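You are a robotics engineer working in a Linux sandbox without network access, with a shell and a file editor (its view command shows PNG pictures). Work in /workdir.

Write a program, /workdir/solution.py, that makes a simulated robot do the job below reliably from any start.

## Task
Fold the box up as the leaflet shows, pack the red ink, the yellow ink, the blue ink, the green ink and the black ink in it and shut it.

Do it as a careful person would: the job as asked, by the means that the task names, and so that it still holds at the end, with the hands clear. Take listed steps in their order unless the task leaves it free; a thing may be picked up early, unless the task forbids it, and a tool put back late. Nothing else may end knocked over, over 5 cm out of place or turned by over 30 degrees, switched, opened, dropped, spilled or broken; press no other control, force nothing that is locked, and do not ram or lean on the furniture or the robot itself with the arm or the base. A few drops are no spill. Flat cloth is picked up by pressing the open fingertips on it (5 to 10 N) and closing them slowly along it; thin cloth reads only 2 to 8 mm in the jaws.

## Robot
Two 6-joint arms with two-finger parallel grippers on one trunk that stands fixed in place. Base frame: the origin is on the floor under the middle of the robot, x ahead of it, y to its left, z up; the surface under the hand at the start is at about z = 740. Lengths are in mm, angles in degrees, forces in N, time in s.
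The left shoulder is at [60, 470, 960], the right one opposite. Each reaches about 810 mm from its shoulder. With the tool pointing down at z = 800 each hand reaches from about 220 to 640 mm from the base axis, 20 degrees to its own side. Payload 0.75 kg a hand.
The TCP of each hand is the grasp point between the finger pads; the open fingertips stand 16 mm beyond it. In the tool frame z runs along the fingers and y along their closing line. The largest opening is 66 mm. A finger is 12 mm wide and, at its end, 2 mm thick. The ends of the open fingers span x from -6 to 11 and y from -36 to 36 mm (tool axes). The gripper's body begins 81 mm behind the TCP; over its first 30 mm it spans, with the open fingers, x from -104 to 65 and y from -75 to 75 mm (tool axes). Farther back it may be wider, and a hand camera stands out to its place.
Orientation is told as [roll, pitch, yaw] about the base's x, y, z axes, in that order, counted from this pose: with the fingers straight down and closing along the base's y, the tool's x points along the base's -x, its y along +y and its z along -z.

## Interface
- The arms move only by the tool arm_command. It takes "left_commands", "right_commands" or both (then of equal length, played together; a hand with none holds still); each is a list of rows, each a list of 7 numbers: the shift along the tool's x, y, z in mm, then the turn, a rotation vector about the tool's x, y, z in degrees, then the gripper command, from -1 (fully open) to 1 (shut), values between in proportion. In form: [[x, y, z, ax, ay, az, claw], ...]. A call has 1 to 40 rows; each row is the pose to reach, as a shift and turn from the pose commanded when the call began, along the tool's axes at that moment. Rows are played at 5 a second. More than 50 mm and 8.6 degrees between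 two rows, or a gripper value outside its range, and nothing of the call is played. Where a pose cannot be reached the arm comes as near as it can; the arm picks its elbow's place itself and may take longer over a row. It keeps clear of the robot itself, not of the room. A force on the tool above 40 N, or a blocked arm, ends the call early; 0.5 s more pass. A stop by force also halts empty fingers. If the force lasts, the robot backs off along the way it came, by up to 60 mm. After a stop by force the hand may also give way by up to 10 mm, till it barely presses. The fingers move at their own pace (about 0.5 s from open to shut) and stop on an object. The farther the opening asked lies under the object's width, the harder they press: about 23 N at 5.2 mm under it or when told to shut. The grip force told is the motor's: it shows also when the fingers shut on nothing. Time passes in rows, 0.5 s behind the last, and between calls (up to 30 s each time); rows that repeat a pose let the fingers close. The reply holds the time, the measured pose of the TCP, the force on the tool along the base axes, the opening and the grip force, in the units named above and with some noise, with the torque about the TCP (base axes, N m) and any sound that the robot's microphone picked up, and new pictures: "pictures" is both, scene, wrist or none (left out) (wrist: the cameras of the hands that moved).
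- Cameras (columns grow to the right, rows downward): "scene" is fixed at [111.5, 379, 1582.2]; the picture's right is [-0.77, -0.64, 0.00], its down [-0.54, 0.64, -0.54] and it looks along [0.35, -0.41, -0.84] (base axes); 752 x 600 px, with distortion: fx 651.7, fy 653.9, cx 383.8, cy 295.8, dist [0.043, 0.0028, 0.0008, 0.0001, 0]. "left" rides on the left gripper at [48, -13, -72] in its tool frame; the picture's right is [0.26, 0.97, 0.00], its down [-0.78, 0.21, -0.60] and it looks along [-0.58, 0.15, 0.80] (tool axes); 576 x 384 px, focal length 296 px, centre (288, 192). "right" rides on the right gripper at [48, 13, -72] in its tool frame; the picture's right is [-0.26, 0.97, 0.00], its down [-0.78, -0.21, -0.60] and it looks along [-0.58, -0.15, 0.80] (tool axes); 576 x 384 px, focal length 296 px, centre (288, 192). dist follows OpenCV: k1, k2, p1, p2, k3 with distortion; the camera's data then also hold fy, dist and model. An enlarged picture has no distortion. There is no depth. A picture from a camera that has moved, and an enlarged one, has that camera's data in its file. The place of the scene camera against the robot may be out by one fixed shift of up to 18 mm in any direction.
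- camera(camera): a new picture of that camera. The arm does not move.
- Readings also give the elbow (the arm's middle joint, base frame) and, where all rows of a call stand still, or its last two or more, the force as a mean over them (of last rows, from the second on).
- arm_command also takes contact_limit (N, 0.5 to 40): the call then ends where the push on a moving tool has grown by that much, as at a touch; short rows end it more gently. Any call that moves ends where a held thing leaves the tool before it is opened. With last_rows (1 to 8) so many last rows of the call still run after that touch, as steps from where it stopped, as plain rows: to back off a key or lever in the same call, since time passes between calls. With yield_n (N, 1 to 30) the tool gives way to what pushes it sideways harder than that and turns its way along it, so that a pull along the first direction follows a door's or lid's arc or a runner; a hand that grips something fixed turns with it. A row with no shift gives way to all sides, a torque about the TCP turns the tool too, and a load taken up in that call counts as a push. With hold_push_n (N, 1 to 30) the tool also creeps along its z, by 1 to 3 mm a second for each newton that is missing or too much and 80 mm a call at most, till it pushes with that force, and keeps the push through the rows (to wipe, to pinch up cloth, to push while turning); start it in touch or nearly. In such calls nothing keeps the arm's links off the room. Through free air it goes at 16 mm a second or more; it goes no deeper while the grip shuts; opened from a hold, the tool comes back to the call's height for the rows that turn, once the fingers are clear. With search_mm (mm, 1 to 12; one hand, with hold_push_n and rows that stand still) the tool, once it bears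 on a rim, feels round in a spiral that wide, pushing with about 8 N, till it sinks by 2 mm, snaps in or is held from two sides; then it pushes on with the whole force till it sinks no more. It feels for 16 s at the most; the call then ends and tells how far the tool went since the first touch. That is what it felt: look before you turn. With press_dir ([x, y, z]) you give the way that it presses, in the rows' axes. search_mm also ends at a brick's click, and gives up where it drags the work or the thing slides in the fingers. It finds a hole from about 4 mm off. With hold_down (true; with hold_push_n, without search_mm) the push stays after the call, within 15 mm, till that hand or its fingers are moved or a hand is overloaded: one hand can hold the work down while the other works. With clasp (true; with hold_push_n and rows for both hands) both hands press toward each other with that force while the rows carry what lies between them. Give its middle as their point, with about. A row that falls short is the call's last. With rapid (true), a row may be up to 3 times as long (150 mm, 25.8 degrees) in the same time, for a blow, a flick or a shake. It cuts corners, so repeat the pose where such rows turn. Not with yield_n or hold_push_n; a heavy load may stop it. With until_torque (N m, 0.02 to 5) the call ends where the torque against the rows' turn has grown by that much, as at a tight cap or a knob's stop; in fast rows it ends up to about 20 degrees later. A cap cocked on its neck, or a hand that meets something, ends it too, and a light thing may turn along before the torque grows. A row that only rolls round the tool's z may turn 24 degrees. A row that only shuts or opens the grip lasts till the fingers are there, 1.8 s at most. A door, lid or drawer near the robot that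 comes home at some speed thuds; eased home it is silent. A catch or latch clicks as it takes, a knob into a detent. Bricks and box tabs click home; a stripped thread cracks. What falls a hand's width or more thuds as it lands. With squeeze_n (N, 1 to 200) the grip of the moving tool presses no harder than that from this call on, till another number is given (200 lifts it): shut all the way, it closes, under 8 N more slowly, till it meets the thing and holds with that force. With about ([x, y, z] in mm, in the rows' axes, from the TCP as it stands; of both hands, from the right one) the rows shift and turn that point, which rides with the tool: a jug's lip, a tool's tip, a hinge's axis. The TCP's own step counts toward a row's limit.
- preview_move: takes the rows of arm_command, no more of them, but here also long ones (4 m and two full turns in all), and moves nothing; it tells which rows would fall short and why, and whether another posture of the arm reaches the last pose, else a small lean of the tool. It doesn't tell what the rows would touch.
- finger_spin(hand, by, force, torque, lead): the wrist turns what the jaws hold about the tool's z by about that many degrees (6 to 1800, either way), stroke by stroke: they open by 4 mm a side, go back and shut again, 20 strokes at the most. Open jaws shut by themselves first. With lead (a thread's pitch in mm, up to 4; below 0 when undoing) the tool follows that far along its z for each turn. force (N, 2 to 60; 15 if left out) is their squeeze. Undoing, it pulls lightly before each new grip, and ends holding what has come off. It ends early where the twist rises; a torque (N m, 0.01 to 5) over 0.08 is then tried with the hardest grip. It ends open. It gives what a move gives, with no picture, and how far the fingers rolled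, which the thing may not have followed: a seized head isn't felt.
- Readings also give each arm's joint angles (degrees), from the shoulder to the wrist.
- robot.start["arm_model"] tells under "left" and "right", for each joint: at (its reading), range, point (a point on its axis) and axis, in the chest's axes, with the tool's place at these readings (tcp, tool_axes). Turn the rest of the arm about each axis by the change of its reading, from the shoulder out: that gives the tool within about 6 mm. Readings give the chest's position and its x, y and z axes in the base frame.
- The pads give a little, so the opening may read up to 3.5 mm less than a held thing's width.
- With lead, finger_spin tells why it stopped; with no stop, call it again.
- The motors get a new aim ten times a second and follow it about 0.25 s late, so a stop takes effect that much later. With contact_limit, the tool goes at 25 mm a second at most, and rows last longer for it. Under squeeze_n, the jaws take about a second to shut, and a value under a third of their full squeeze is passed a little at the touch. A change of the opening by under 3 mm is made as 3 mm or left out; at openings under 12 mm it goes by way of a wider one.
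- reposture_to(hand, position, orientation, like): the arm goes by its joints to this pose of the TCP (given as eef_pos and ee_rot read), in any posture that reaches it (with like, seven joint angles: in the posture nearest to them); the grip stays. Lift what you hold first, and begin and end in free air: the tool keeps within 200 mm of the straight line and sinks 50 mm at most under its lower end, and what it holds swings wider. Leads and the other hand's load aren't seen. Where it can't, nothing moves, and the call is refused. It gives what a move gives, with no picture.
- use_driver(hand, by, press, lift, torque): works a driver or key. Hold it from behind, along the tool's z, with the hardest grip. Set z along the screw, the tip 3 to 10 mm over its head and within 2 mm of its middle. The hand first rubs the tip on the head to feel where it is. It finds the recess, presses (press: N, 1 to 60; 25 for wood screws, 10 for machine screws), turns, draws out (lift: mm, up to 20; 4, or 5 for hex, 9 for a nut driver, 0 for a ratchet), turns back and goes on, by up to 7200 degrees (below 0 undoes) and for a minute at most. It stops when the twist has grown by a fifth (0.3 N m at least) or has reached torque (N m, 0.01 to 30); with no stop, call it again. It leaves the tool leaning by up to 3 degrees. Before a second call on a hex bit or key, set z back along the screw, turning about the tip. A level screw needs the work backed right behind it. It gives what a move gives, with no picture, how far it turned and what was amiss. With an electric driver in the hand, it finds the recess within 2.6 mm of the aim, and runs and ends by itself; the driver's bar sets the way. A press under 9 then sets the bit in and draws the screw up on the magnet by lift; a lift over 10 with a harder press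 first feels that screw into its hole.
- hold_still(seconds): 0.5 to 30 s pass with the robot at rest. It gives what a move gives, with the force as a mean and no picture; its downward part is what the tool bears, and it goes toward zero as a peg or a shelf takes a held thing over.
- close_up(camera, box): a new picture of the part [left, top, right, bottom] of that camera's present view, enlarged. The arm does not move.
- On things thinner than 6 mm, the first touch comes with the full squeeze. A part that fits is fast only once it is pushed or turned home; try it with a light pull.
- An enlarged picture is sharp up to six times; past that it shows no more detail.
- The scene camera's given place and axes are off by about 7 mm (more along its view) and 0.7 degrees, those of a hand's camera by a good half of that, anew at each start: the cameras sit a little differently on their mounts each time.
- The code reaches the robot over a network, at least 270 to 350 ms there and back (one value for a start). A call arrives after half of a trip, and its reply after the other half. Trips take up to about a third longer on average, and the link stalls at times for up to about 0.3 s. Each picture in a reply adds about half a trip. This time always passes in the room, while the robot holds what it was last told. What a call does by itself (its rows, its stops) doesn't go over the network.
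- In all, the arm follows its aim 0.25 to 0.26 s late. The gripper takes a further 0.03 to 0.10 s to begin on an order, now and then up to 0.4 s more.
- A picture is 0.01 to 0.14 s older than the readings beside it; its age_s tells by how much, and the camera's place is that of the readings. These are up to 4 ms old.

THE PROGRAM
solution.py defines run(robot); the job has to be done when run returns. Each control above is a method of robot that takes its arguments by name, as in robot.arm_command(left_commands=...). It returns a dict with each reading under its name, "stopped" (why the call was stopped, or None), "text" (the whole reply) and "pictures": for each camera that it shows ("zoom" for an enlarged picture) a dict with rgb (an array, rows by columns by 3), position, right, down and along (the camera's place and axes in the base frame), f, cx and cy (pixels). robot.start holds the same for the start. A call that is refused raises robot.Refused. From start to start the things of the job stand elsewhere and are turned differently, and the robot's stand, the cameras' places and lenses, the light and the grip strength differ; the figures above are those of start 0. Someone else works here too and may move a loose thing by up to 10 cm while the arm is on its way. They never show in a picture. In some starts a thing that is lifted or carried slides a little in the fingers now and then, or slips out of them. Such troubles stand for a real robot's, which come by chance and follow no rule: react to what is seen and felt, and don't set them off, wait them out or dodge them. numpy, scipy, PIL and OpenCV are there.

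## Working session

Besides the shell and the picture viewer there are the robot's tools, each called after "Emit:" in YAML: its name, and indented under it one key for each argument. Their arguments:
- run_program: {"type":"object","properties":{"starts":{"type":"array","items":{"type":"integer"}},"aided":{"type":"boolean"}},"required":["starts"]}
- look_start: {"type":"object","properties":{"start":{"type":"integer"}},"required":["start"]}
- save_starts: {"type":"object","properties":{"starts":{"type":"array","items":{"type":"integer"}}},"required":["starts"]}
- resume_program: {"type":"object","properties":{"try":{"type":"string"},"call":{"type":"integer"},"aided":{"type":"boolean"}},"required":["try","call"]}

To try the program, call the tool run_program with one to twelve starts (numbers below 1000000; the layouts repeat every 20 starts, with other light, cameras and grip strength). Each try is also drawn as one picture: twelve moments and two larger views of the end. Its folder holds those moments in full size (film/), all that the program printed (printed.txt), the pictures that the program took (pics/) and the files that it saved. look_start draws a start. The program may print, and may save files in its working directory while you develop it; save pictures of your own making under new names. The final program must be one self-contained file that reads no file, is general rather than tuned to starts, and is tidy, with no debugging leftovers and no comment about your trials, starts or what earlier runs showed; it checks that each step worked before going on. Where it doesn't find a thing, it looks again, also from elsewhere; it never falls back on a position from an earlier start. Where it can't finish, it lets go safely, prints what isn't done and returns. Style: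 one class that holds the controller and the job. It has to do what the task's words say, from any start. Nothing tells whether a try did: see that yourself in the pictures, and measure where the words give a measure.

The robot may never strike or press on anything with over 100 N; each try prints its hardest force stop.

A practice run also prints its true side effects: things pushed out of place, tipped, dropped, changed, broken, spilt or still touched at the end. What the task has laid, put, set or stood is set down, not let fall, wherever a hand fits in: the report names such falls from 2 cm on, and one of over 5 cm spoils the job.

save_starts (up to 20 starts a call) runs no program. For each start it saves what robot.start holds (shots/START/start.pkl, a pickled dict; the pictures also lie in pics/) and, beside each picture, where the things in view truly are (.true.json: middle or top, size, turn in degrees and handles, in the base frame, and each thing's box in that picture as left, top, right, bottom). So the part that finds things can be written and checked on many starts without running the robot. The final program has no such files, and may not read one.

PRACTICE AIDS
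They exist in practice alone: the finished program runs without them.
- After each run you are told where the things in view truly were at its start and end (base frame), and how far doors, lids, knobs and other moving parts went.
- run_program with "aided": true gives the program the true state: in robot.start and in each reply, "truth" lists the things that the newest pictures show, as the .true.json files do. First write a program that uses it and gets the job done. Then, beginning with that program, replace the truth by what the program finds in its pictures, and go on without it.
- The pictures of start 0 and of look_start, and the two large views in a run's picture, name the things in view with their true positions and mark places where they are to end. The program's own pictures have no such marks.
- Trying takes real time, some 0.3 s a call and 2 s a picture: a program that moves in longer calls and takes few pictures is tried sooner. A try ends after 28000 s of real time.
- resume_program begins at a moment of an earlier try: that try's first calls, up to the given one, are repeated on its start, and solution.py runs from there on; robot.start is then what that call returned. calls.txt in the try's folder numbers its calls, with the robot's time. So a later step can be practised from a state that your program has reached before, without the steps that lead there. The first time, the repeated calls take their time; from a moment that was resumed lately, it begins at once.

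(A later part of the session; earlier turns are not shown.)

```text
truly, at the start (base frame, mm): box middle [437.0, -61.0, 741.0], turned 175.0 degrees; red ink middle [583.0, 153.0, 750.0], turned -115.0 degrees; box inside top [437.0, -63.0, 743.0], turned 175.0 degrees; yellow ink middle [396.0, 236.0, 750.0], turned -108.0 degrees; blue ink middle [318.0, 212.0, 750.0], turned 33.0 degrees; green ink middle [345.0, 116.0, 750.0], turned 12.0 degrees; black ink middle [516.0, 154.0, 750.0], turned 85.0 degrees; box right side middle [322.0, -51.0, 741.0], turned to 0.0 degrees (shut 90.0, open 0.0); box right back ear middle [313.0, -145.0, 741.0], turned to 0.0 degrees (shut 90.0, open 0.0); box right front ear middle [331.0, 46.0, 741.0], turned to -0.0 degrees (shut 90.0, open 0.0); box right lid wing middle [315.0, -240.0, 741.0], turned to 0.0 degrees (shut 90.0, open 0.0); box back wall middle [428.0, -157.0, 741.0], turned to -0.0 degrees (shut 90.0, open 0.0); box inner wall middle [451.0, 88.0, 741.0], turned to 0.0 degrees (shut 90.0, open 0.0); box front wall middle [446.0, 34.0, 741.0], turned to -0.0 degrees (shut 90.0, open 0.0); box wall top middle [448.0, 62.0, 741.0], turned to -0.0 degrees (shut 90.0, open 0.0); box lid middle [420.0, -247.0, 741.0], turned to -0.0 degrees (shut 90.0, open 0.0)
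truly, at the end (base frame, mm): box middle [370.0, -78.0, 741.0], turned 180.0 degrees; box inside top [370.0, -80.0, 743.0], turned 180.0 degrees; box back wall middle [370.0, -151.0, 766.0], turned to 87.5 degrees (shut 90.0, open 0.0); box right back ear middle [306.0, -147.0, 766.0], turned to 89.6 degrees (shut 90.0, open 0.0); box left back ear middle [435.0, -147.0, 766.0], turned to 89.6 degrees (shut 90.0, open 0.0); box lid middle [370.0, -85.0, 787.0], turned to 94.7 degrees (shut 90.0, open 0.0); box right lid wing middle [283.0, -83.0, 769.0], turned to 87.8 degrees (shut 90.0, open 0.0); box right side middle [279.0, -78.0, 766.0], turned to 89.6 degrees (shut 90.0, open 0.0); box left lid wing middle [458.0, -83.0, 769.0], turned to 89.4 degrees (shut 90.0, open 0.0); box left side middle [462.0, -78.0, 766.0], turned to 89.6 degrees (shut 90.0, open 0.0)
truly, parts that move: box right side turns from 90 (shut) to 0 (open) degrees: 0 at the start, 0 to 134.4 on the way, 89.6 at the end; box right back ear turns from 90 (shut) to 0 (open) degrees: 0 at the start, -0.5 to 141.1 on the way, 89.6 at the end; box right front ear turns from 90 (shut) to 0 (open) degrees: -0 at the start, -0.5 to 141.8 on the way, 89.6 at the end; box right lid wing turns from 90 (shut) to 0 (open) degrees: 0 at the start, -0.2 to 144.3 on the way, 87.8 at the end; box back wall turns from 90 (shut) to 0 (open) degrees: -0 at the start, -0.6 to 90.5 on the way, 87.5 at the end; box inner wall turns from 90 (shut) to 0 (open) degrees: 0 at the start, -0.1 to 109.1 on the way, 98 at the end; box front wall turns from 90 (shut) to 0 (open) degrees: -0 at the start, -0.4 to 90.5 on the way, 89.5 at the end; box wall top turns from 90 (shut) to 0 (open) degrees: -0 at the start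, -0.4 to 97.5 on the way, 81.1 at the end
.86 (368 -81 180)  e(0 2 0)  | bw=28
   515 carry red left 8.2 [580.1 153.8 746.8] [ 325.7 -109.4  749.8] [ 0.3 -0.2 -0.9]
   519 inks red[579 155]e2
   521 took [-212 -233    8] F [ 2 -1  4]  d(-0 -2 -0) op41/33
   532 inks red[ 325 -109]e1
   535 see q0.88 (368 -81 180)  e(0 1 0)  | 
   535 packed red 0.7035736535375772
== 535 t1065 pack the yellow ink
   535 carry yellow left 7.6 [391.4 236.4 746.8] [ 410.3 -108.6  749.8] [ 0.2 -0.5 -0.9]
   540 inks yellow[393 236]e1 blue[314 211]e2 black[515 154]e1
   542 took [ -27 -316    6] F [ 2 -3  4]  d(-0 -1 -0) op41/33
   553 inks yellow[ 411 -112]e1
   556 see q0.92 (368 -81 180)  e(-0 2 0)  | 
   556 packed yellow 2.789934367268588
== 556 t1103 pack the blue ink
   556 carry blue left 8.8 [314.1 211.2 746.8] [325.4 -55.3 749.8] [ 0.1 -0.1 -1. ]
   561 inks blue[314 212]e2 black[514 156]e2
   563 took [  52 -290    8] F [0 0 7]  d(0 -2 -0) op41/33
   574 inks red[ 325 -109]e1 blue[326 -55]e1
   577 see q0.90 (368 -80 180)  e(0 1 0)  | 
   577 packed blue 1.0113450340608063
== 577 t1137 pack the green ink
   577 carry green right 5.4 [326.2 117.4 746.8] [409.6 -53.9 749.8] [ 0.1  0.3 -0.9]
   583 inks green[328 118]e2
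   585 took [  40 -196    4] F [ 6 12  3]  d(-0 -1 -0) op41/33
   596 inks yellow[ 412 -112]e2 green[411 -53]e1 black[514 158]e5
   599 see q0.96 (368 -81 181)  e(0 2 1)  | 
   599 packed green 1.72655774534396
== 599 t1180 pack the black ink
   599 carry black left 0.2 [514.3 158.4 746.8] [368.7 -82.1 749.8] [ 0.3 -0.2 -0.9]
   605 inks black[513 156]e2
   607 took [-143 -235    3] F [ 7 -6  3]  d(-0 -2 -1) op40/33
   618 inks red[ 321 -114]e1 yellow[ 411 -112]e2 green[412 -52]e1 black[370 -85]e1
   621 see q0.93 (368 -81 180)  e(0 2 0)  | 
   621 packed black 3.3356062653472534
== 621 t1219 shut the lid
   630 see q0.91 (368 -81 180)  e(0 2 0)  | 
   633 up [ -2  86 100] F [6 5 4] bw=89 lid=6 d(-0 0 -0) op60/0
   634 ajar [-1 52 53] F [6 4 7] lid=60 fbe=90 d(-0 1 -0) op64/1
   638 see q0.84 (367 -81 180)  e(1 -1 0)  | nbe=90
   639 at flap [  3 -70  98] F [ 7 -7  3]  d(-1 1 -0) op50/0
   640 bent [  1 -53  78] F [  6 -11   4] lid=64 flap=116 d(-1 1 -0) op50/0
   641 tuck 70 [  1 -53  69] F [0 1 3] lid=70 d(-1 1 -0) op50/0
   642 tuck 79 [  1 -56  55] F [-1 -1  3] bw=86 lid=80 d(-1 1 -0) op50/0
   643 off [   1 -104   87] F [-6  8 -7] flap=92 d(-1 0 -0) op50/0
   644 down [-1 50 29] F [3 4 9] lid=94 flap=86 d(-1 0 -0) op64/3
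   652 see q0.91 (368 -81 180) lid:89 e(-0 3 0) lid-6 | 
END t1301 664

start 93: the program ran to its end; ended at 1462 s after 772 calls; force stops 0; side effects: none; picture: runs/060_start93/film.png
truly, at the start (base frame, mm): box middle [318.0, -250.0, 741.0], turned -177.0 degrees; red ink middle [367.0, -19.0, 750.0], turned -31.0 degrees; box inside top [318.0, -252.0, 743.0], turned -177.0 degrees; yellow ink middle [461.0, -28.0, 750.0], turned -13.0 degrees; blue ink middle [462.0, 100.0, 750.0], turned -64.0 degrees; green ink middle [601.0, -33.0, 750.0], turned -180.0 degrees; black ink middle [347.0, 57.0, 750.0], turned 3.0 degrees; box left side middle [433.0, -243.0, 741.0], turned to 0.0 degrees (shut 90.0, open 0.0); box left back ear middle [438.0, -338.0, 741.0], turned to 0.0 degrees (shut 90.0, open 0.0); box back wall middle [323.0, -346.0, 741.0], turned to -0.0 degrees (shut 90.0, open 0.0); box left front ear middle [427.0, -146.0, 741.0], turned to -0.0 degrees (shut 90.0, open 0.0); box front wall middle [312.0, -154.0, 741.0], turned to -0.0 degrees (shut 90.0, open 0.0); box wall top middle [311.0, -127.0, 741.0], turned to -0.0 degrees (shut 90.0, open 0.0); box leaflet middle [658.0, -296.0, 873.0], turned -85.0 degrees; box left lid wing middle [433.0, -433.0, 741.0], turned to 0.0 degrees (shut 90.0, open 0.0); box inner wall middle [309.0, -100.0, 741.0], turned to 0.0 degrees (shut 90.0, open 0.0)
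truly, at the end (base frame, mm): box middle [371.0, -79.0, 741.0], turned -178.0 degrees; box back wall middle [374.0, -152.0, 766.0], turned to 87.5 degrees (shut 90.0, open 0.0); box right back ear middle [309.0, -150.0, 766.0], turned to 89.4 degrees (shut 90.0, open 0.0); box leaflet middle [658.0, -296.0, 873.0], turned -85.0 degrees; box lid middle [371.0, -86.0, 787.0], turned to 94.5 degrees (shut 90.0, open 0.0); box right lid wing middle [284.0, -87.0, 769.0], turned to 87.8 degrees (shut 90.0, open 0.0); box right side middle [279.0, -82.0, 766.0], turned to 89.6 degrees (shut 90.0, open 0.0); box left side middle [463.0, -76.0, 766.0], turned to 89.6 degrees (shut 90.0, open 0.0)
truly, parts that move: box left side turns from 90 (shut) to 0 (open) degrees: 0 at the start, 0 to 137.8 on the way, 89.6 at the end; box left back ear turns from 90 (shut) to 0 (open) degrees: 0 at the start, -7 to 142.8 on the way, 90 at the end; box back wall turns from 90 (shut) to 0 (open) degrees: -0 at the start, -0.7 to 90.5 on the way, 87.5 at the end; box left front ear turns from 90 (shut) to 0 (open) degrees: -0 at the start, -7 to 142.6 on the way, 89.6 at the end; box front wall turns from 90 (shut) to 0 (open) degrees: -0 at the start, -3.2 to 90.5 on the way, 89.5 at the end; box wall top turns from 90 (shut) to 0 (open) degrees: -0 at the start, -0.3 to 97.9 on the way, 82.2 at the end; box left lid wing turns from 90 (shut) to 0 (open) degrees: 0 at the start, 0 to 149.2 on the way, 88.7 at the end; box inner wall turns from 90 (shut) to 0 (open) degrees: 0 at the start, -0.3 to 108.6 on the way, 96.9 at the end
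red ink
   623 see q0.90 (366 -81 181)  e(-1 2 0)  | bw=26 iw=97
   623 carry red left 8.2 [412.9  51.1 747. ] [ 324.8 -109.9  750. ] [ 0.2 -0.3 -0.9]
   627 inks red[414  51]e5 blue[461  98]e5 green[603 -38]e9
   629 took [ -53 -129    7] F [ 3 -5  5]  d(1 -2 -0) op40/30
   640 inks red[ 323 -107]e1
   643 see q0.95 (366 -79 181)  e(-1 1 0)  | 
   643 packed red 1.6319512716687659
== 643 t1233 pack the yellow ink
   643 carry yellow left 7.8 [514.4  52.3 747. ] [ 409.2 -106.5  750. ] [ 0.4 -0.3 -0.9]
   648 inks yellow[515  52]e6 green[602 -40]e10
   650 took [-154 -127    7] F [ 2 -2  3]  d(1 -1 -0) op41/30
   661 inks yellow[ 409 -105]e4
   664 see q0.96 (367 -80 181)  e(-2 2 0)  | 
   664 packed yellow 2.703876633798013
== 664 t1266 pack the blue ink
   664 carry blue left 8.8 [461.1  98.  747. ] [324.2 -54.9 750. ] [ 0.1 -0.1 -1. ]
   669 inks blue[461  97]e5 green[602 -39]e9
   671 took [ -98 -174    6] F [ 2 -2  5]  d(2 -2 -0) op41/30
   682 inks red[ 324 -107]e2 blue[324 -55]e2
   685 see q0.93 (366 -79 181)  e(-1 0 0)  | 
   685 packed blue 1.5819055303203808
== 685 t1298 pack the green ink
   685 carry green right -4.2 [601.9 -39.3 747. ] [408.1 -51.9 750. ] [ 0.6  0.1 -0.8]
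   691 inks green[597 -37]e4
   693 took [-234  -38    6] F [-3 -3  2]  d(1 -0 -0) op41/30
   704 inks yellow[ 413 -110]e3 green[407 -48]e3
   707 see q0.96 (367 -78 181)  e(-2 1 0)  | 
   707 packed green 3.4535975291209677
== 707 t1338 pack the black ink
   707 carry black right 4.2 [344.   57.6 747. ] [367.8 -79.3 750. ] [ 0.1  0.2 -1. ]
   712 inks black[344  57]e3
   714 took [  18 -134    7] F [1 1 6]  d(2 -1 -0) op40/30
   725 inks yellow[ 411 -111]e1 green[405 -49]e1 black[368 -80]e1
   728 see q0.97 (366 -79 181)  e(-1 1 0)  | 
   728 packed black 2.6028303309383634
== 728 t1373 shut the lid
   738 see q0.89 (367 -79 181)  e(-2 1 0)  | 
   741 up [-2 87 99] F [6 4 4] bw=88 lid=6 d(2 -0 1) op60/0
   742 ajar [-2 53 53] F [6 4 7] fbe=90 lid=60 d(2 1 1) op63/1
   746 see q0.88 (366 -79 182)  e(-1 -0 -0)  | nbe=90
   747 at flap [ -2 -71 100] F [ 6 -8  4]  d(1 0 0) op50/0
   748 bent [ -1 -52  79] F [  6 -11   5] lid=62 flap=118 d(1 0 0) op50/0
   749 tuck 70 [ -2 -51  70] F [-2  0  3] lid=69 d(1 0 0) op50/0
   750 tuck 79 [ -2 -55  56] F [-2 -1  2] lid=80 d(1 0 0) op50/0
   751 off [  -1 -104   87] F [-7  7 -6] flap=94 d(1 0 0) op50/0
   752 down [-1 50 29] F [3 4 9] lid=93 flap=86 nW=88 d(1 0 0) op63/2
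   760 see q0.93 (367 -80 182) lid:94 e(-2 0 -0)  | 
END t1462 772

start 96: the program ran to its end; ended at 1327 s after 653 calls; force stops 2, the hardest at 41 N; side effects: none; picture: runs/060_start96/film.png
truly, at the start (base frame, mm): box middle [379.0, -236.0, 741.0], turned -158.0 degrees; red ink middle [466.0, 114.0, 750.0], turned -22.0 degrees; box inside top [379.0, -237.0, 743.0], turned -158.0 degrees; yellow ink middle [533.0, 113.0, 750.0], turned 91.0 degrees; blue ink middle [560.0, -121.0, 750.0], turned 25.0 degrees; green ink middle [424.0, -10.0, 750.0], turned 82.0 degrees; black ink middle [349.0, 105.0, 750.0], turned 144.0 degrees; box front wall middle [343.0, -147.0, 741.0], turned to -0.0 degrees (shut 90.0, open 0.0); box wall top middle [333.0, -121.0, 741.0], turned to -0.0 degrees (shut 90.0, open 0.0); box inner wall middle [323.0, -96.0, 741.0], turned to 0.0 degrees (shut 90.0, open 0.0); box right front ear middle [235.0, -188.0, 741.0], turned to -0.0 degrees (shut 90.0, open 0.0); box right side middle [271.0, -278.0, 741.0], turned to 0.0 degrees (shut 90.0, open 0.0); box left front ear middle [450.0, -103.0, 741.0], turned to -0.0 degrees (shut 90.0, open 0.0); box left side middle [486.0, -193.0, 741.0], turned to 0.0 degrees (shut 90.0, open 0.0); box back wall middle [414.0, -325.0, 741.0], turned to -0.0 degrees (shut 90.0, open 0.0); box right back ear middle [307.0, -367.0, 741.0], turned to 0.0 degrees (shut 90.0, open 0.0)
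truly, at the end (base frame, mm): box middle [360.0, -84.0, 741.0], turned 179.0 degrees; red ink middle [466.0, 114.0, 750.0], turned -22.0 degrees; box inside top [360.0, -86.0, 743.0], turned 179.0 degrees; yellow ink middle [533.0, 113.0, 750.0], turned 91.0 degrees; blue ink middle [558.0, -9.0, 750.0], turned 33.0 degrees; green ink middle [427.0, 42.0, 750.0], turned 86.0 degrees; black ink middle [349.0, 105.0, 750.0], turned 144.0 degrees; box lid flap middle [357.0, -338.0, 817.0], turned to 1.3 degrees (shut 90.0, open 0.0); box lid middle [358.0, -262.0, 777.0], turned to 23.0 degrees (shut 90.0, open 0.0); box right lid wing middle [253.0, -264.0, 778.0], turned to 0.3 degrees (shut 90.0, open 0.0); box left lid wing middle [463.0, -266.0, 778.0], turned to 0.3 degrees (shut 90.0, open 0.0); box back wall middle [359.0, -180.0, 744.0], turned to 4.9 degrees (shut 90.0, open 0.0); box right back ear middle [294.0, -155.0, 766.0], turned to 83.1 degrees (shut 90.0, open 0.0); box left back ear middle [425.0, -156.0, 766.0], turned to 82.1 degrees (shut 90.0, open 0.0); box right side middle [268.0, -83.0, 766.0], turned to 88.8 degrees (shut 90.0, open 0.0)
truly, parts that move: box front wall turns from 90 (shut) to 0 (open) degrees: -0 at the start, -0.1 to 90.5 on the way, 89.5 at the end; box wall top turns from 90 (shut) to 0 (open) degrees: -0 at the start, -0.3 to 90.1 on the way, 80 at the end; box inner wall turns from 90 (shut) to 0 (open) degrees: 0 at the start, 0 to 109 on the way, 99 at the end; box right front ear turns from 90 (shut) to 0 (open) degrees: -0 at the start, -0 to 144.1 on the way, 89.6 at the end; box right side turns from 90 (shut) to 0 (open) degrees: 0 at the start, 0 to 127.7 on the way, 88.8 at the end; box left front ear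 turns from 90 (shut) to 0 (open) degrees: -0 at the start, -7.7 to 146 on the way, 89.6 at the end; box left side turns from 90 (shut) to 0 (open) degrees: 0 at the start, 0 to 138.2 on the way, 88.8 at the end; box back wall turns from 90 (shut) to 0 (open) degrees: -0 at the start, -0.6 to 5 on the way, 4.9 at the end
  511 wiped 10 [ 47 -65  30] F [-1  3 30] iw=84 d(-2 4 -1) op14/30
   513 wiped 16 [ 47 -64  30] F [-1  4 36] wt=80 d(-2 4 -1) op13/29
   ! 514 ['stopped in row 1 (left hand): the force on the tool passed its limit at 41 N (the readings are from after the ']
   518 pinched [ 48 -66  31] F [ 1 -4  1] wt=74 iw=96 d(-3 5 -1) op12/26
   520 wiped 10 [ 48 -66  30] F [ 4 -9 29] wt=71 iw=100 d(-3 6 -1) op11/25
   522 wiped 16 [ 48 -66  29] F [ 2 -1 34]  d(-3 6 -1) op11/24
   524 wiped 22 [ 48 -66  28] F [  8 -13  33]  d(-3 6 -1) op11/23
   528 pinched [ 50 -66  34] F [ 2 -8 -2] iw=109 d(-3 7 -1) op9/17
   ! 529 ['heard: click, click']
   530 wiped 10 [ 48 -68  27] F [ 2 -2 19] wt=80 iw=100 d(-3 7 -0) op9/16
   540 see q0.76 (346 -112 181) fw:88 e(1 1 0)  | 
== 540 t1075 raise the back wall
Trying to raise the back wall: the left hand has not arrived
== 545 t1087 find the box again
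   563 see q0.78 (346 -113 181) nbe:83 fbe:81 e(1 1 0)  | 
   565 inks red[471 121]e4 yellow[538 122]e4 blue[565   0]e3 green[432  50]e4 black[354 112]e4
== 565 t1121 raise the back wall
   572 see q0.78 (346 -112 181)  e(0 1 0)  | 
   577 see q0.79 (345 -113 181)  e(1 0 1)  | 
   581 see q0.93 (364 -80 180)  e(2 1 1)  | 
   586 under [ -4 270  40] F [-7  0 -8]  d(-2 -7 -1) op0/23
   588 100 [  5  39 197] F [ 9  8 -2] bw=5 lid=14 flap=3 d(-5 -2 0) op0/24
   593 see q0.90 (367 -79 180) bw:9 e(1 1 0)  | 
== 593 t1178 raise the back wall
   598 under [ -7 271  40] F [-6  0 -9] lid=21 d(-0 -6 -1) op0/23
   600 100 [  3  46 197] F [ 7  7 -2] lid=26 d(-1 -3 -0) op0/23
   605 see q0.90 (367 -79 180) bw:7 e(2 2 1)  | 
== 605 t1209 raise the back wall
   610 under [ -7 270  39] F [-8 -1 -9] lid=23 d(-0 -7 -1) op0/23
   612 100 [  0  42 194] F [ 9  7 -3] lid=27 d(-0 -2 -1) op0/24
   617 see q0.91 (365 -80 180) bw:7 e(1 1 1)  | 
== 617 t1240 raise the back wall
   622 under [ -6 271  40] F [-8 -1 -7] lid=22 d(-2 -7 -1) op0/23
   624 100 [  4  43 197] F [ 7  8 -3] lid=26 d(-2 -3 -1) op0/24
   629 see q0.91 (366 -78 180) bw:7 e(3 1 1)  | 
== 629 t1270 raise the back wall
   634 under [ -5 270  41] F [-7  0 -8] lid=23 d(-2 -6 -1) op0/23
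   636 100 [  3  41 195] F [ 8  8 -2] lid=27 d(-3 -2 -1) op0/24
   641 see q0.90 (366 -78 180) bw:7 e(2 1 1)  | 
Stopped: could not raise the back wall. Not done: raise the back wall; fold the near wing in; fold the far wing in; fold the flap; pack the red ink; pack the yellow ink; pack the blue ink; pack the green ink; pack the black ink; shut the lid.
END t1327 653

start 99: the program ran to its end; ended at 1618 s after 915 calls; force stops 0; side effects: none; picture: runs/060_start99/film.png
truly, at the start (base frame, mm): box middle [395.0, -249.0, 741.0], turned 148.0 degrees; red ink middle [504.0, 146.0, 750.0], turned -26.0 degrees; box inside top [394.0, -250.0, 743.0], turned 148.0 degrees; yellow ink middle [341.0, 79.0, 750.0], turned -69.0 degrees; blue ink middle [448.0, 7.0, 750.0], turned 58.0 degrees; green ink middle [300.0, 179.0, 750.0], turned -94.0 degrees; black ink middle [524.0, -28.0, 750.0], turned -118.0 degrees; box right front ear middle [347.0, -105.0, 741.0], turned to -0.0 degrees (shut 90.0, open 0.0); box right side middle [296.0, -188.0, 741.0], turned to 0.0 degrees (shut 90.0, open 0.0); box front wall middle [445.0, -167.0, 741.0], turned to -0.0 degrees (shut 90.0, open 0.0); box wall top middle [459.0, -144.0, 741.0], turned to -0.0 degrees (shut 90.0, open 0.0); box inner wall middle [473.0, -121.0, 741.0], turned to -0.0 degrees (shut 90.0, open 0.0); box right back ear middle [247.0, -269.0, 741.0], turned to 0.0 degrees (shut 90.0, open 0.0); box back wall middle [345.0, -330.0, 741.0], turned to -0.0 degrees (shut 90.0, open 0.0); box left front ear middle [544.0, -226.0, 741.0], turned to -0.0 degrees (shut 90.0, open 0.0); box left side middle [493.0, -309.0, 741.0], turned to 0.0 degrees (shut 90.0, open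 0.0)
truly, at the end (base frame, mm): box middle [363.0, -76.0, 741.0], turned -180.0 degrees; box inside top [363.0, -77.0, 743.0], turned -180.0 degrees; box back wall middle [363.0, -148.0, 766.0], turned to 87.5 degrees (shut 90.0, open 0.0); box right back ear middle [298.0, -144.0, 766.0], turned to 89.4 degrees (shut 90.0, open 0.0); box lid middle [363.0, -83.0, 788.0], turned to 94.1 degrees (shut 90.0, open 0.0); box right lid wing middle [275.0, -80.0, 769.0], turned to 87.8 degrees (shut 90.0, open 0.0); box right side middle [271.0, -76.0, 766.0], turned to 89.6 degrees (shut 90.0, open 0.0); box left lid wing middle [450.0, -80.0, 769.0], turned to 88.7 degrees (shut 90.0, open 0.0)
truly, parts that move: box right front ear turns from 90 (shut) to 0 (open) degrees: -0 at the start, -17.9 to 142.6 on the way, 89.6 at the end; box right side turns from 90 (shut) to 0 (open) degrees: 0 at the start, 0 to 142.6 on the way, 89.6 at the end; box front wall turns from 90 (shut) to 0 (open) degrees: -0 at the start, -0.1 to 90.5 on the way, 89.5 at the end; box wall top turns from 90 (shut) to 0 (open) degrees: -0 at the start, -0.3 to 94.4 on the way, 80.1 at the end; box inner wall turns from 90 (shut) to 0 (open) degrees: -0 at the start, -0 to 109.1 on the way, 99 at the end; box right back ear turns from 90 (shut) to 0 (open) degrees: 0 at the start, -17.9 to 142.5 on the way, 89.4 at the end; box back wall turns from 90 (shut) to 0 (open) degrees: -0 at the start, -0.6 to 90.5 on the way, 87.5 at the end; box left front ear turns from 90 (shut) to 0 (open) degrees: -0 at the start, -6.7 to 141.8 on the way, 89.6 at the end
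0.88 (367 -81 180)  e(-0 0 0)  | bw=26
   766 carry red left 8.2 [508.2 146.5 747.1] [ 324.8 -109.4  750.1] [ 0.3 -0.2 -0.9]
   770 inks red[508 146]e0 blue[444  48]e1
   772 took [-139 -229    5] F [ 6 -4  3]  d(0 -0 -0) op40/28
   783 inks red[ 324 -111]e2
   786 see q0.93 (367 -82 180)  e(-0 2 0)  | 
   786 packed red 0.6606791633038837
== 786 t1391 pack the yellow ink
   786 carry yellow left 7.8 [346.1  80.7 747.1] [ 409.4 -110.5  750.1] [ 0.1 -0.5 -0.9]
   791 inks red[ 325 -111]e2 yellow[346  78]e1
   793 took [  19 -158    6] F [ 4 -4  3]  d(0 -2 -0) op41/28
   804 inks yellow[ 407 -110]e1 black[561   7]e0
   807 see q0.94 (366 -80 180)  e(1 -0 0)  | 
   807 packed yellow 1.7680637858274517
== 807 t1424 pack the blue ink
   807 carry blue left 6.5 [443.9  48.3 747.1] [323.4 -54.4 750.1] [ 0.1 -0.1 -1. ]
   812 inks blue[444  49]e1 black[560   7]e1
   814 took [ -78 -130    6] F [0 0 6]  d(-1 0 -0) op41/28
   825 inks red[ 324 -111]e2 blue[322 -54]e2
   828 see q0.94 (367 -82 180)  e(-0 1 0)  | 
   828 packed blue 3.136309936291078
== 828 t1456 pack the green ink
   828 carry green right -0.2 [304.5 180.9 747.1] [409.  -55.3 750.1] [ 0.2  0.5 -0.8]
   834 inks green[311 182]e7
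   836 took [  54 -263    5] F [ 4 10  3]  d(0 -1 -0) op41/28
   847 inks green[410 -56]e5
   850 see q0.95 (367 -79 181)  e(-1 -2 1)  | 
   850 packed green 3.571200695802489
== 850 t1500 pack the black ink
   850 carry black left -0.8 [560.4   6.7 747.1] [366.3 -80.  750.1] [ 0.4 -0.3 -0.9]
   856 inks black[561   7]e0
   858 took [-195  -88    5] F [ 13 -14   3]  d(1 2 -1) op41/28
   869 inks red[ 324 -111]e2 yellow[ 408 -111]e3 blue[310 -50]e2 green[421 -53]e2 black[366 -82]e2
   872 see q0.92 (367 -81 180)  e(-0 1 0)  | 
   872 packed black 1.569975644896549
== 872 t1538 shut the lid
   881 see q0.93 (367 -78 180)  e(-0 -3 0)  | 
   884 up [ 0 84 99] F [7 4 4] bw=89 lid=7 d(0 3 -0) op60/0
   885 ajar [ 1 52 53] F [6 5 7] lid=61 fbe=90 d(0 1 -0) op64/2
   889 see q0.89 (367 -78 180)  e(-1 -1 0) fbe-11 | 
   890 at flap [ -1 -72  96] F [ 6 -7  3] nbe=90 d(1 1 -0) op50/0
   891 bent [ -1 -51  76] F [ 3 -7  4] flap=120 d(1 1 -0) op50/0
   892 tuck 70 [ -1 -52  68] F [-2 -1  3] lid=69 d(1 1 -0) op50/0
   893 tuck 79 [ -1 -56  55] F [-1 -1  2] lid=79 d(1 1 -0) op50/0
   894 off [   0 -103   87] F [-6  8 -6] flap=93 d(-0 -0 -0) op50/0
   895 down [ 1 50 29] F [5 4 8] lid=94 flap=86 d(-0 -0 -0) op64/3
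   903 see q0.90 (368 -74 181) lid:91 e(0 -2 1) nbe-10 fbe-11 | 
END t1618 915

start 83: the program ran to its end; ended at 1338 s after 709 calls; force stops 0; side effects: none; picture: runs/060_start83/film.png
truly, at the start (base frame, mm): box middle [431.0, -184.0, 741.0], turned -163.0 degrees; red ink middle [371.0, 74.0, 750.0], turned 139.0 degrees; box inside top [432.0, -186.0, 743.0], turned -163.0 degrees; yellow ink middle [386.0, 175.0, 750.0], turned -137.0 degrees; blue ink middle [466.0, 150.0, 750.0], turned -139.0 degrees; green ink middle [492.0, 45.0, 750.0], turned -49.0 degrees; black ink middle [607.0, 144.0, 750.0], turned 89.0 degrees; box right front ear middle [292.0, -124.0, 741.0], turned to -0.0 degrees (shut 90.0, open 0.0); box front wall middle [403.0, -92.0, 741.0], turned to -0.0 degrees (shut 90.0, open 0.0); box wall top middle [395.0, -66.0, 741.0], turned to -0.0 degrees (shut 90.0, open 0.0); box right side middle [321.0, -218.0, 741.0], turned to 0.0 degrees (shut 90.0, open 0.0); box inner wall middle [387.0, -40.0, 741.0], turned to 0.0 degrees (shut 90.0, open 0.0); box right back ear middle [349.0, -309.0, 741.0], turned to 0.0 degrees (shut 90.0, open 0.0); box left front ear middle [513.0, -57.0, 741.0], turned to -0.0 degrees (shut 90.0, open 0.0); box back wall middle [459.0, -276.0, 741.0], turned to -0.0 degrees (shut 90.0, open 0.0); box left side middle [542.0, -150.0, 741.0], turned to 0.0 degrees (shut 90.0, open 0.0)
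truly, at the end (base frame, mm): box middle [369.0, -64.0, 741.0], turned -179.0 degrees; box inside top [369.0, -65.0, 743.0], turned -179.0 degrees; box back wall middle [370.0, -136.0, 766.0], turned to 87.5 degrees (shut 90.0, open 0.0); box right back ear middle [305.0, -133.0, 766.0], turned to 89.6 degrees (shut 90.0, open 0.0); box lid middle [369.0, -71.0, 787.0], turned to 94.6 degrees (shut 90.0, open 0.0); box right lid wing middle [281.0, -70.0, 769.0], turned to 87.8 degrees (shut 90.0, open 0.0); box right side middle [277.0, -65.0, 766.0], turned to 89.6 degrees (shut 90.0, open 0.0)
truly, parts that move: box right front ear turns from 90 (shut) to 0 (open) degrees: -0 at the start, -2.3 to 140.1 on the way, 89.6 at the end; box front wall turns from 90 (shut) to 0 (open) degrees: -0 at the start, -0.1 to 90.4 on the way, 89.5 at the end; box wall top turns from 90 (shut) to 0 (open) degrees: -0 at the start, -0.3 to 98.2 on the way, 81.5 at the end; box right side turns from 90 (shut) to 0 (open) degrees: 0 at the start, 0 to 135.6 on the way, 89.6 at the end; box inner wall turns from 90 (shut) to 0 (open) degrees: 0 at the start, 0 to 108.3 on the way, 97.5 at the end; box right back ear turns from 90 (shut) to 0 (open) degrees: 0 at the start, -2.3 to 142.3 on the way, 89.6 at the end; box left front ear turns from 90 (shut) to 0 (open) degrees: -0 at the start, -5.1 to 142 on the way, 89.6 at the end; box back wall turns from 90 (shut) to 0 (open) degrees: -0 at the start, -0.7 to 90.5 on the way, 87.5 at the end
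 the blue ink
   577 carry blue left 8.9 [462.2 147.6 746.9] [322.7 -39.  749.9] [ 0. -0. -1.]
   582 inks blue[464 148]e2 black[604 141]e2
   584 took [-101 -212    7] F [-5  4  9]  d(2 -1 0) op40/33
   595 inks red[322 -93]e1 blue[322 -39]e2
   598 see q0.93 (364 -65 180)  e(-1 1 -0)  | 
   598 packed blue 0.23881176259600653
== 598 t1139 pack the green ink
   598 carry green left 8.8 [489.8  55.4 746.9] [406.7 -39.4 749.9] [ 0.1 -0.1 -1. ]
   603 inks green[491  54]e2 black[606 141]e3
   605 took [-128 -120    6] F [1 0 5]  d(1 -1 0) op40/33
   ! 606 ['stopped in row 6 (left hand): the held thing left the tool; the commanded pose is now the measured one']
Trying to pack the green ink: stopped in row 6 (left hand): the held thing left the tool; the commanded pose is now the measured one
== 606 t1155 find the box again
   622 see q0.93 (364 -65 180) bw:30 lid:-4 flap:74 nbe:85 nW:86 fbe:85 fW:88 e(-1 1 -0)  | 
   624 inks red[321 -90]e3 yellow[404 -91]e2 blue[322 -36]e4 green[487  55]e2 black[606 140]e4
== 624 t1180 pack the green ink
   624 carry green left 8.8 [487.   54.8 746.9] [406.7 -39.  749.9] [ 0.1 -0.1 -1. ]
   629 inks green[488  53]e3 black[606 141]e3
   631 took [-124 -116    6] F [ 12 -11   4]  d(1 -1 0) op40/34
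   642 inks yellow[405 -93]e1 blue[322 -39]e2 green[407 -39]e2
   645 see q0.96 (364 -65 180)  e(-1 1 -1)  | 
   645 packed green 0.3653345910901277
== 645 t1220 pack the black ink
   645 carry black left 1.1 [605.6 140.9 746.9] [363.5 -66.  749.9] [ 0.3 -0.2 -0.9]
   650 inks black[605 141]e3
   652 took [-243 -204    4] F [12 -8  2]  d(1 -1 1) op40/33
   663 inks yellow[406 -93]e2 blue[323 -38]e3 green[408 -38]e2 black[367 -66]e2
   666 see q0.99 (365 -65 180)  e(-1 -0 -1)  | 
   666 packed black 1.4292689862364165
== 666 t1254 shut the lid
   675 see q0.95 (364 -65 180)  e(-1 -0 -1)  | 
   678 up [ 1 86 98] F [7 6 3] bw=88 lid=6 d(1 1 1) op60/0
   679 ajar [ 0 53 53] F [5 5 6] iw=98 nbe=90 lid=59 fbe=90 d(1 1 1) op64/1
   683 see q0.88 (364 -67 180)  e(-1 1 -1)  | 
   684 at flap [ -2 -70 100] F [ 6 -7  4]  d(1 -1 1) op50/0
   685 bent [ -1 -51  80] F [  6 -10   3] lid=62 flap=121 d(1 -1 1) op50/0
   686 tuck 70 [ -2 -51  69] F [ 0 -1  3] lid=71 flap=119 d(1 -1 1) op50/0
   687 tuck 79 [ -2 -55  56] F [-2  1  2] lid=80 d(1 -1 1) op50/0
   688 off [  -1 -104   88] F [-6  6 -6] flap=92 d(0 -1 1) op50/0
   689 down [ 1 50 29] F [2 3 9] lid=93 flap=87 d(0 -1 1) op64/2
   697 see q0.89 (364 -67 180) lid:90 e(-0 0 -1)  | 
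END t1338 709

start 87: the program ran to its end; ended at 1373 s after 693 calls; force stops 0; side effects: none; picture: runs/060_start87/film.png
truly, at the start (base frame, mm): box middle [391.0, -185.0, 741.0], turned -165.0 degrees; red ink middle [510.0, 48.0, 750.0], turned -94.0 degrees; box inside top [392.0, -186.0, 743.0], turned -165.0 degrees; yellow ink middle [519.0, 167.0, 750.0], turned 17.0 degrees; blue ink middle [447.0, 61.0, 750.0], turned 88.0 degrees; green ink middle [654.0, 96.0, 750.0], turned -165.0 degrees; black ink middle [309.0, 82.0, 750.0], turned 43.0 degrees; box front wall middle [366.0, -92.0, 741.0], turned to -0.0 degrees (shut 90.0, open 0.0); box wall top middle [358.0, -66.0, 741.0], turned to -0.0 degrees (shut 90.0, open 0.0); box right front ear middle [254.0, -121.0, 741.0], turned to -0.0 degrees (shut 90.0, open 0.0); box inner wall middle [351.0, -40.0, 741.0], turned to 0.0 degrees (shut 90.0, open 0.0); box right side middle [280.0, -215.0, 741.0], turned to 0.0 degrees (shut 90.0, open 0.0); box left front ear middle [477.0, -60.0, 741.0], turned to -0.0 degrees (shut 90.0, open 0.0); box left side middle [503.0, -154.0, 741.0], turned to 0.0 degrees (shut 90.0, open 0.0); box back wall middle [417.0, -277.0, 741.0], turned to -0.0 degrees (shut 90.0, open 0.0); box right back ear middle [305.0, -307.0, 741.0], turned to 0.0 degrees (shut 90.0, open 0.0)
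truly, at the end (base frame, mm): box middle [367.0, -69.0, 741.0], turned -178.0 degrees; box inside top [367.0, -71.0, 743.0], turned -178.0 degrees; box back wall middle [369.0, -142.0, 766.0], turned to 87.5 degrees (shut 90.0, open 0.0); box right back ear middle [304.0, -139.0, 766.0], turned to 89.6 degrees (shut 90.0, open 0.0); box left back ear middle [433.0, -136.0, 766.0], turned to 89.6 degrees (shut 90.0, open 0.0); box lid middle [367.0, -76.0, 787.0], turned to 94.7 degrees (shut 90.0, open 0.0); box right lid wing middle [279.0, -76.0, 769.0], turned to 87.8 degrees (shut 90.0, open 0.0); box right side middle [275.0, -72.0, 766.0], turned to 89.6 degrees (shut 90.0, open 0.0)
truly, parts that move: box front wall turns from 90 (shut) to 0 (open) degrees: -0 at the start, -0.2 to 90.5 on the way, 89.5 at the end; box wall top turns from 90 (shut) to 0 (open) degrees: -0 at the start, -0.3 to 98.1 on the way, 82.3 at the end; box right front ear turns from 90 (shut) to 0 (open) degrees: -0 at the start, -2 to 142.5 on the way, 89.6 at the end; box inner wall turns from 90 (shut) to 0 (open) degrees: 0 at the start, 0 to 108.5 on the way, 96.7 at the end; box right side turns from 90 (shut) to 0 (open) degrees: 0 at the start, 0 to 135.4 on the way, 89.6 at the end; box left front ear turns from 90 (shut) to 0 (open) degrees: -0 at the start, -6.2 to 143.3 on the way, 89.6 at the end; box left side turns from 90 (shut) to 0 (open) degrees: 0 at the start, 0 to 137.4 on the way, 89.6 at the end; box back wall turns from 90 (shut) to 0 (open) degrees: -0 at the start, -0.7 to 90.5 on the way, 87.5 at the end
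 49]e2
   543 took [-145 -128    7] F [-3  3  6]  d(-2 3 -0) op41/26
   554 inks red[ 323 -104]e2
   557 see q0.89 (366 -77 180)  e(2 -2 0)  | 
   557 packed red 2.338037702472941
== 557 t1126 pack the yellow ink
   557 carry yellow left 7.8 [519.4 170.1 747. ] [ 408.6 -105.1  750. ] [ 0.4 -0.3 -0.9]
   562 inks yellow[522 167]e2 blue[449  57]e6 green[662  95]e5
   564 took [-154 -246    6] F [ 4 -4  2]  d(-2 2 -0) op41/26
   575 inks yellow[ 407 -103]e1
   578 see q0.92 (366 -77 180)  e(2 -2 0)  | 
   578 packed yellow 2.4253439383033806
== 578 t1161 pack the blue ink
   578 carry blue left 8.6 [449.   57.2 747. ] [323.4 -51.3 750. ] [ 0. -0. -1.]
   583 inks blue[449  62]e3
   585 took [ -81 -142    4] F [ 5 -6  4]  d(-2 2 -0) op40/26
   596 inks red[ 323 -103]e2 blue[321 -52]e2
   599 see q0.96 (366 -77 181)  e(1 -2 1)  | 
   599 packed blue 2.0370531268428635
== 599 t1194 pack the green ink
   599 carry green left -2.1 [662.5  94.9 747. ] [407.8 -50.5 750. ] [ 0.5 -0.3 -0.8]
   603 inks green[660  96]e3
   605 took [-295 -176    8] F [ 9 -7  4]  d(-1 2 -1) op41/26
   616 inks red[ 324 -102]e4 yellow[407 -99]e3
   617 inks red[325 -99]e2 yellow[407 -97]e1 blue[322 -48]e2 green[410 -50]e2 black[309  82]e4
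   622 inks red[ 324 -101]e4 yellow[407 -99]e3 blue[322 -50]e4 green[409 -52]e3 black[309  82]e4
   627 see q0.96 (368 -71 182)  e(2 -3 1)  | 
   627 packed green 8.705267521108103
== 627 t1240 pack the black ink
   627 carry black right 1.5 [309.   82.3 747. ] [365.1 -70.6 750. ] [ 0.1  0.2 -1. ]
   633 inks black[312  83]e1
   635 took [  55 -159    5] F [-4 -7  8]  d(-2 3 -1) op41/26
   646 inks yellow[409 -97]e2 green[413 -51]e1 black[366 -71]e1
   649 see q0.98 (369 -71 182)  e(1 -3 1)  | 
   649 packed black 1.5292679059303553
== 649 t1282 shut the lid
   659 see q0.94 (368 -71 182)  e(2 -4 1)  | 
   662 up [ 1 84 99] F [5 5 4] bw=90 lid=6 d(-2 4 -1) op58/0
   663 ajar [ 1 54 53] F [6 5 6] nbe=90 lid=60 fbe=90 d(-2 -0 -1) op62/1
   667 see q0.87 (369 -70 182)  e(1 -0 1)  | 
   668 at flap [  2 -71  97] F [ 5 -7  4]  d(-1 0 -1) op50/0
   669 bent [  2 -52  78] F [ 5 -8  4] flap=115 d(-1 0 -1) op50/0
   670 tuck 70 [  2 -53  68] F [ 0 -1  3] lid=69 d(-1 0 -1) op50/0
   671 tuck 79 [  2 -56  55] F [0 0 3] lid=77 d(-1 0 -1) op50/0
   672 off [   2 -104   88] F [-5  7 -6] bw=87 flap=94 d(-2 -1 0) op50/0
   673 down [ 3 52 29] F [ 4  4 11] lid=94 flap=86 d(-2 -2 0) op63/3
   681 VISION q0.90 (368 -66 182) lid:99 e(3 -1 0) nbe-11 fbe-16 | 
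END t1373 693

start 94: the program ran to its end; ended at 1388 s after 733 calls; force stops 0; side effects: none; picture: runs/060_start94/film.png
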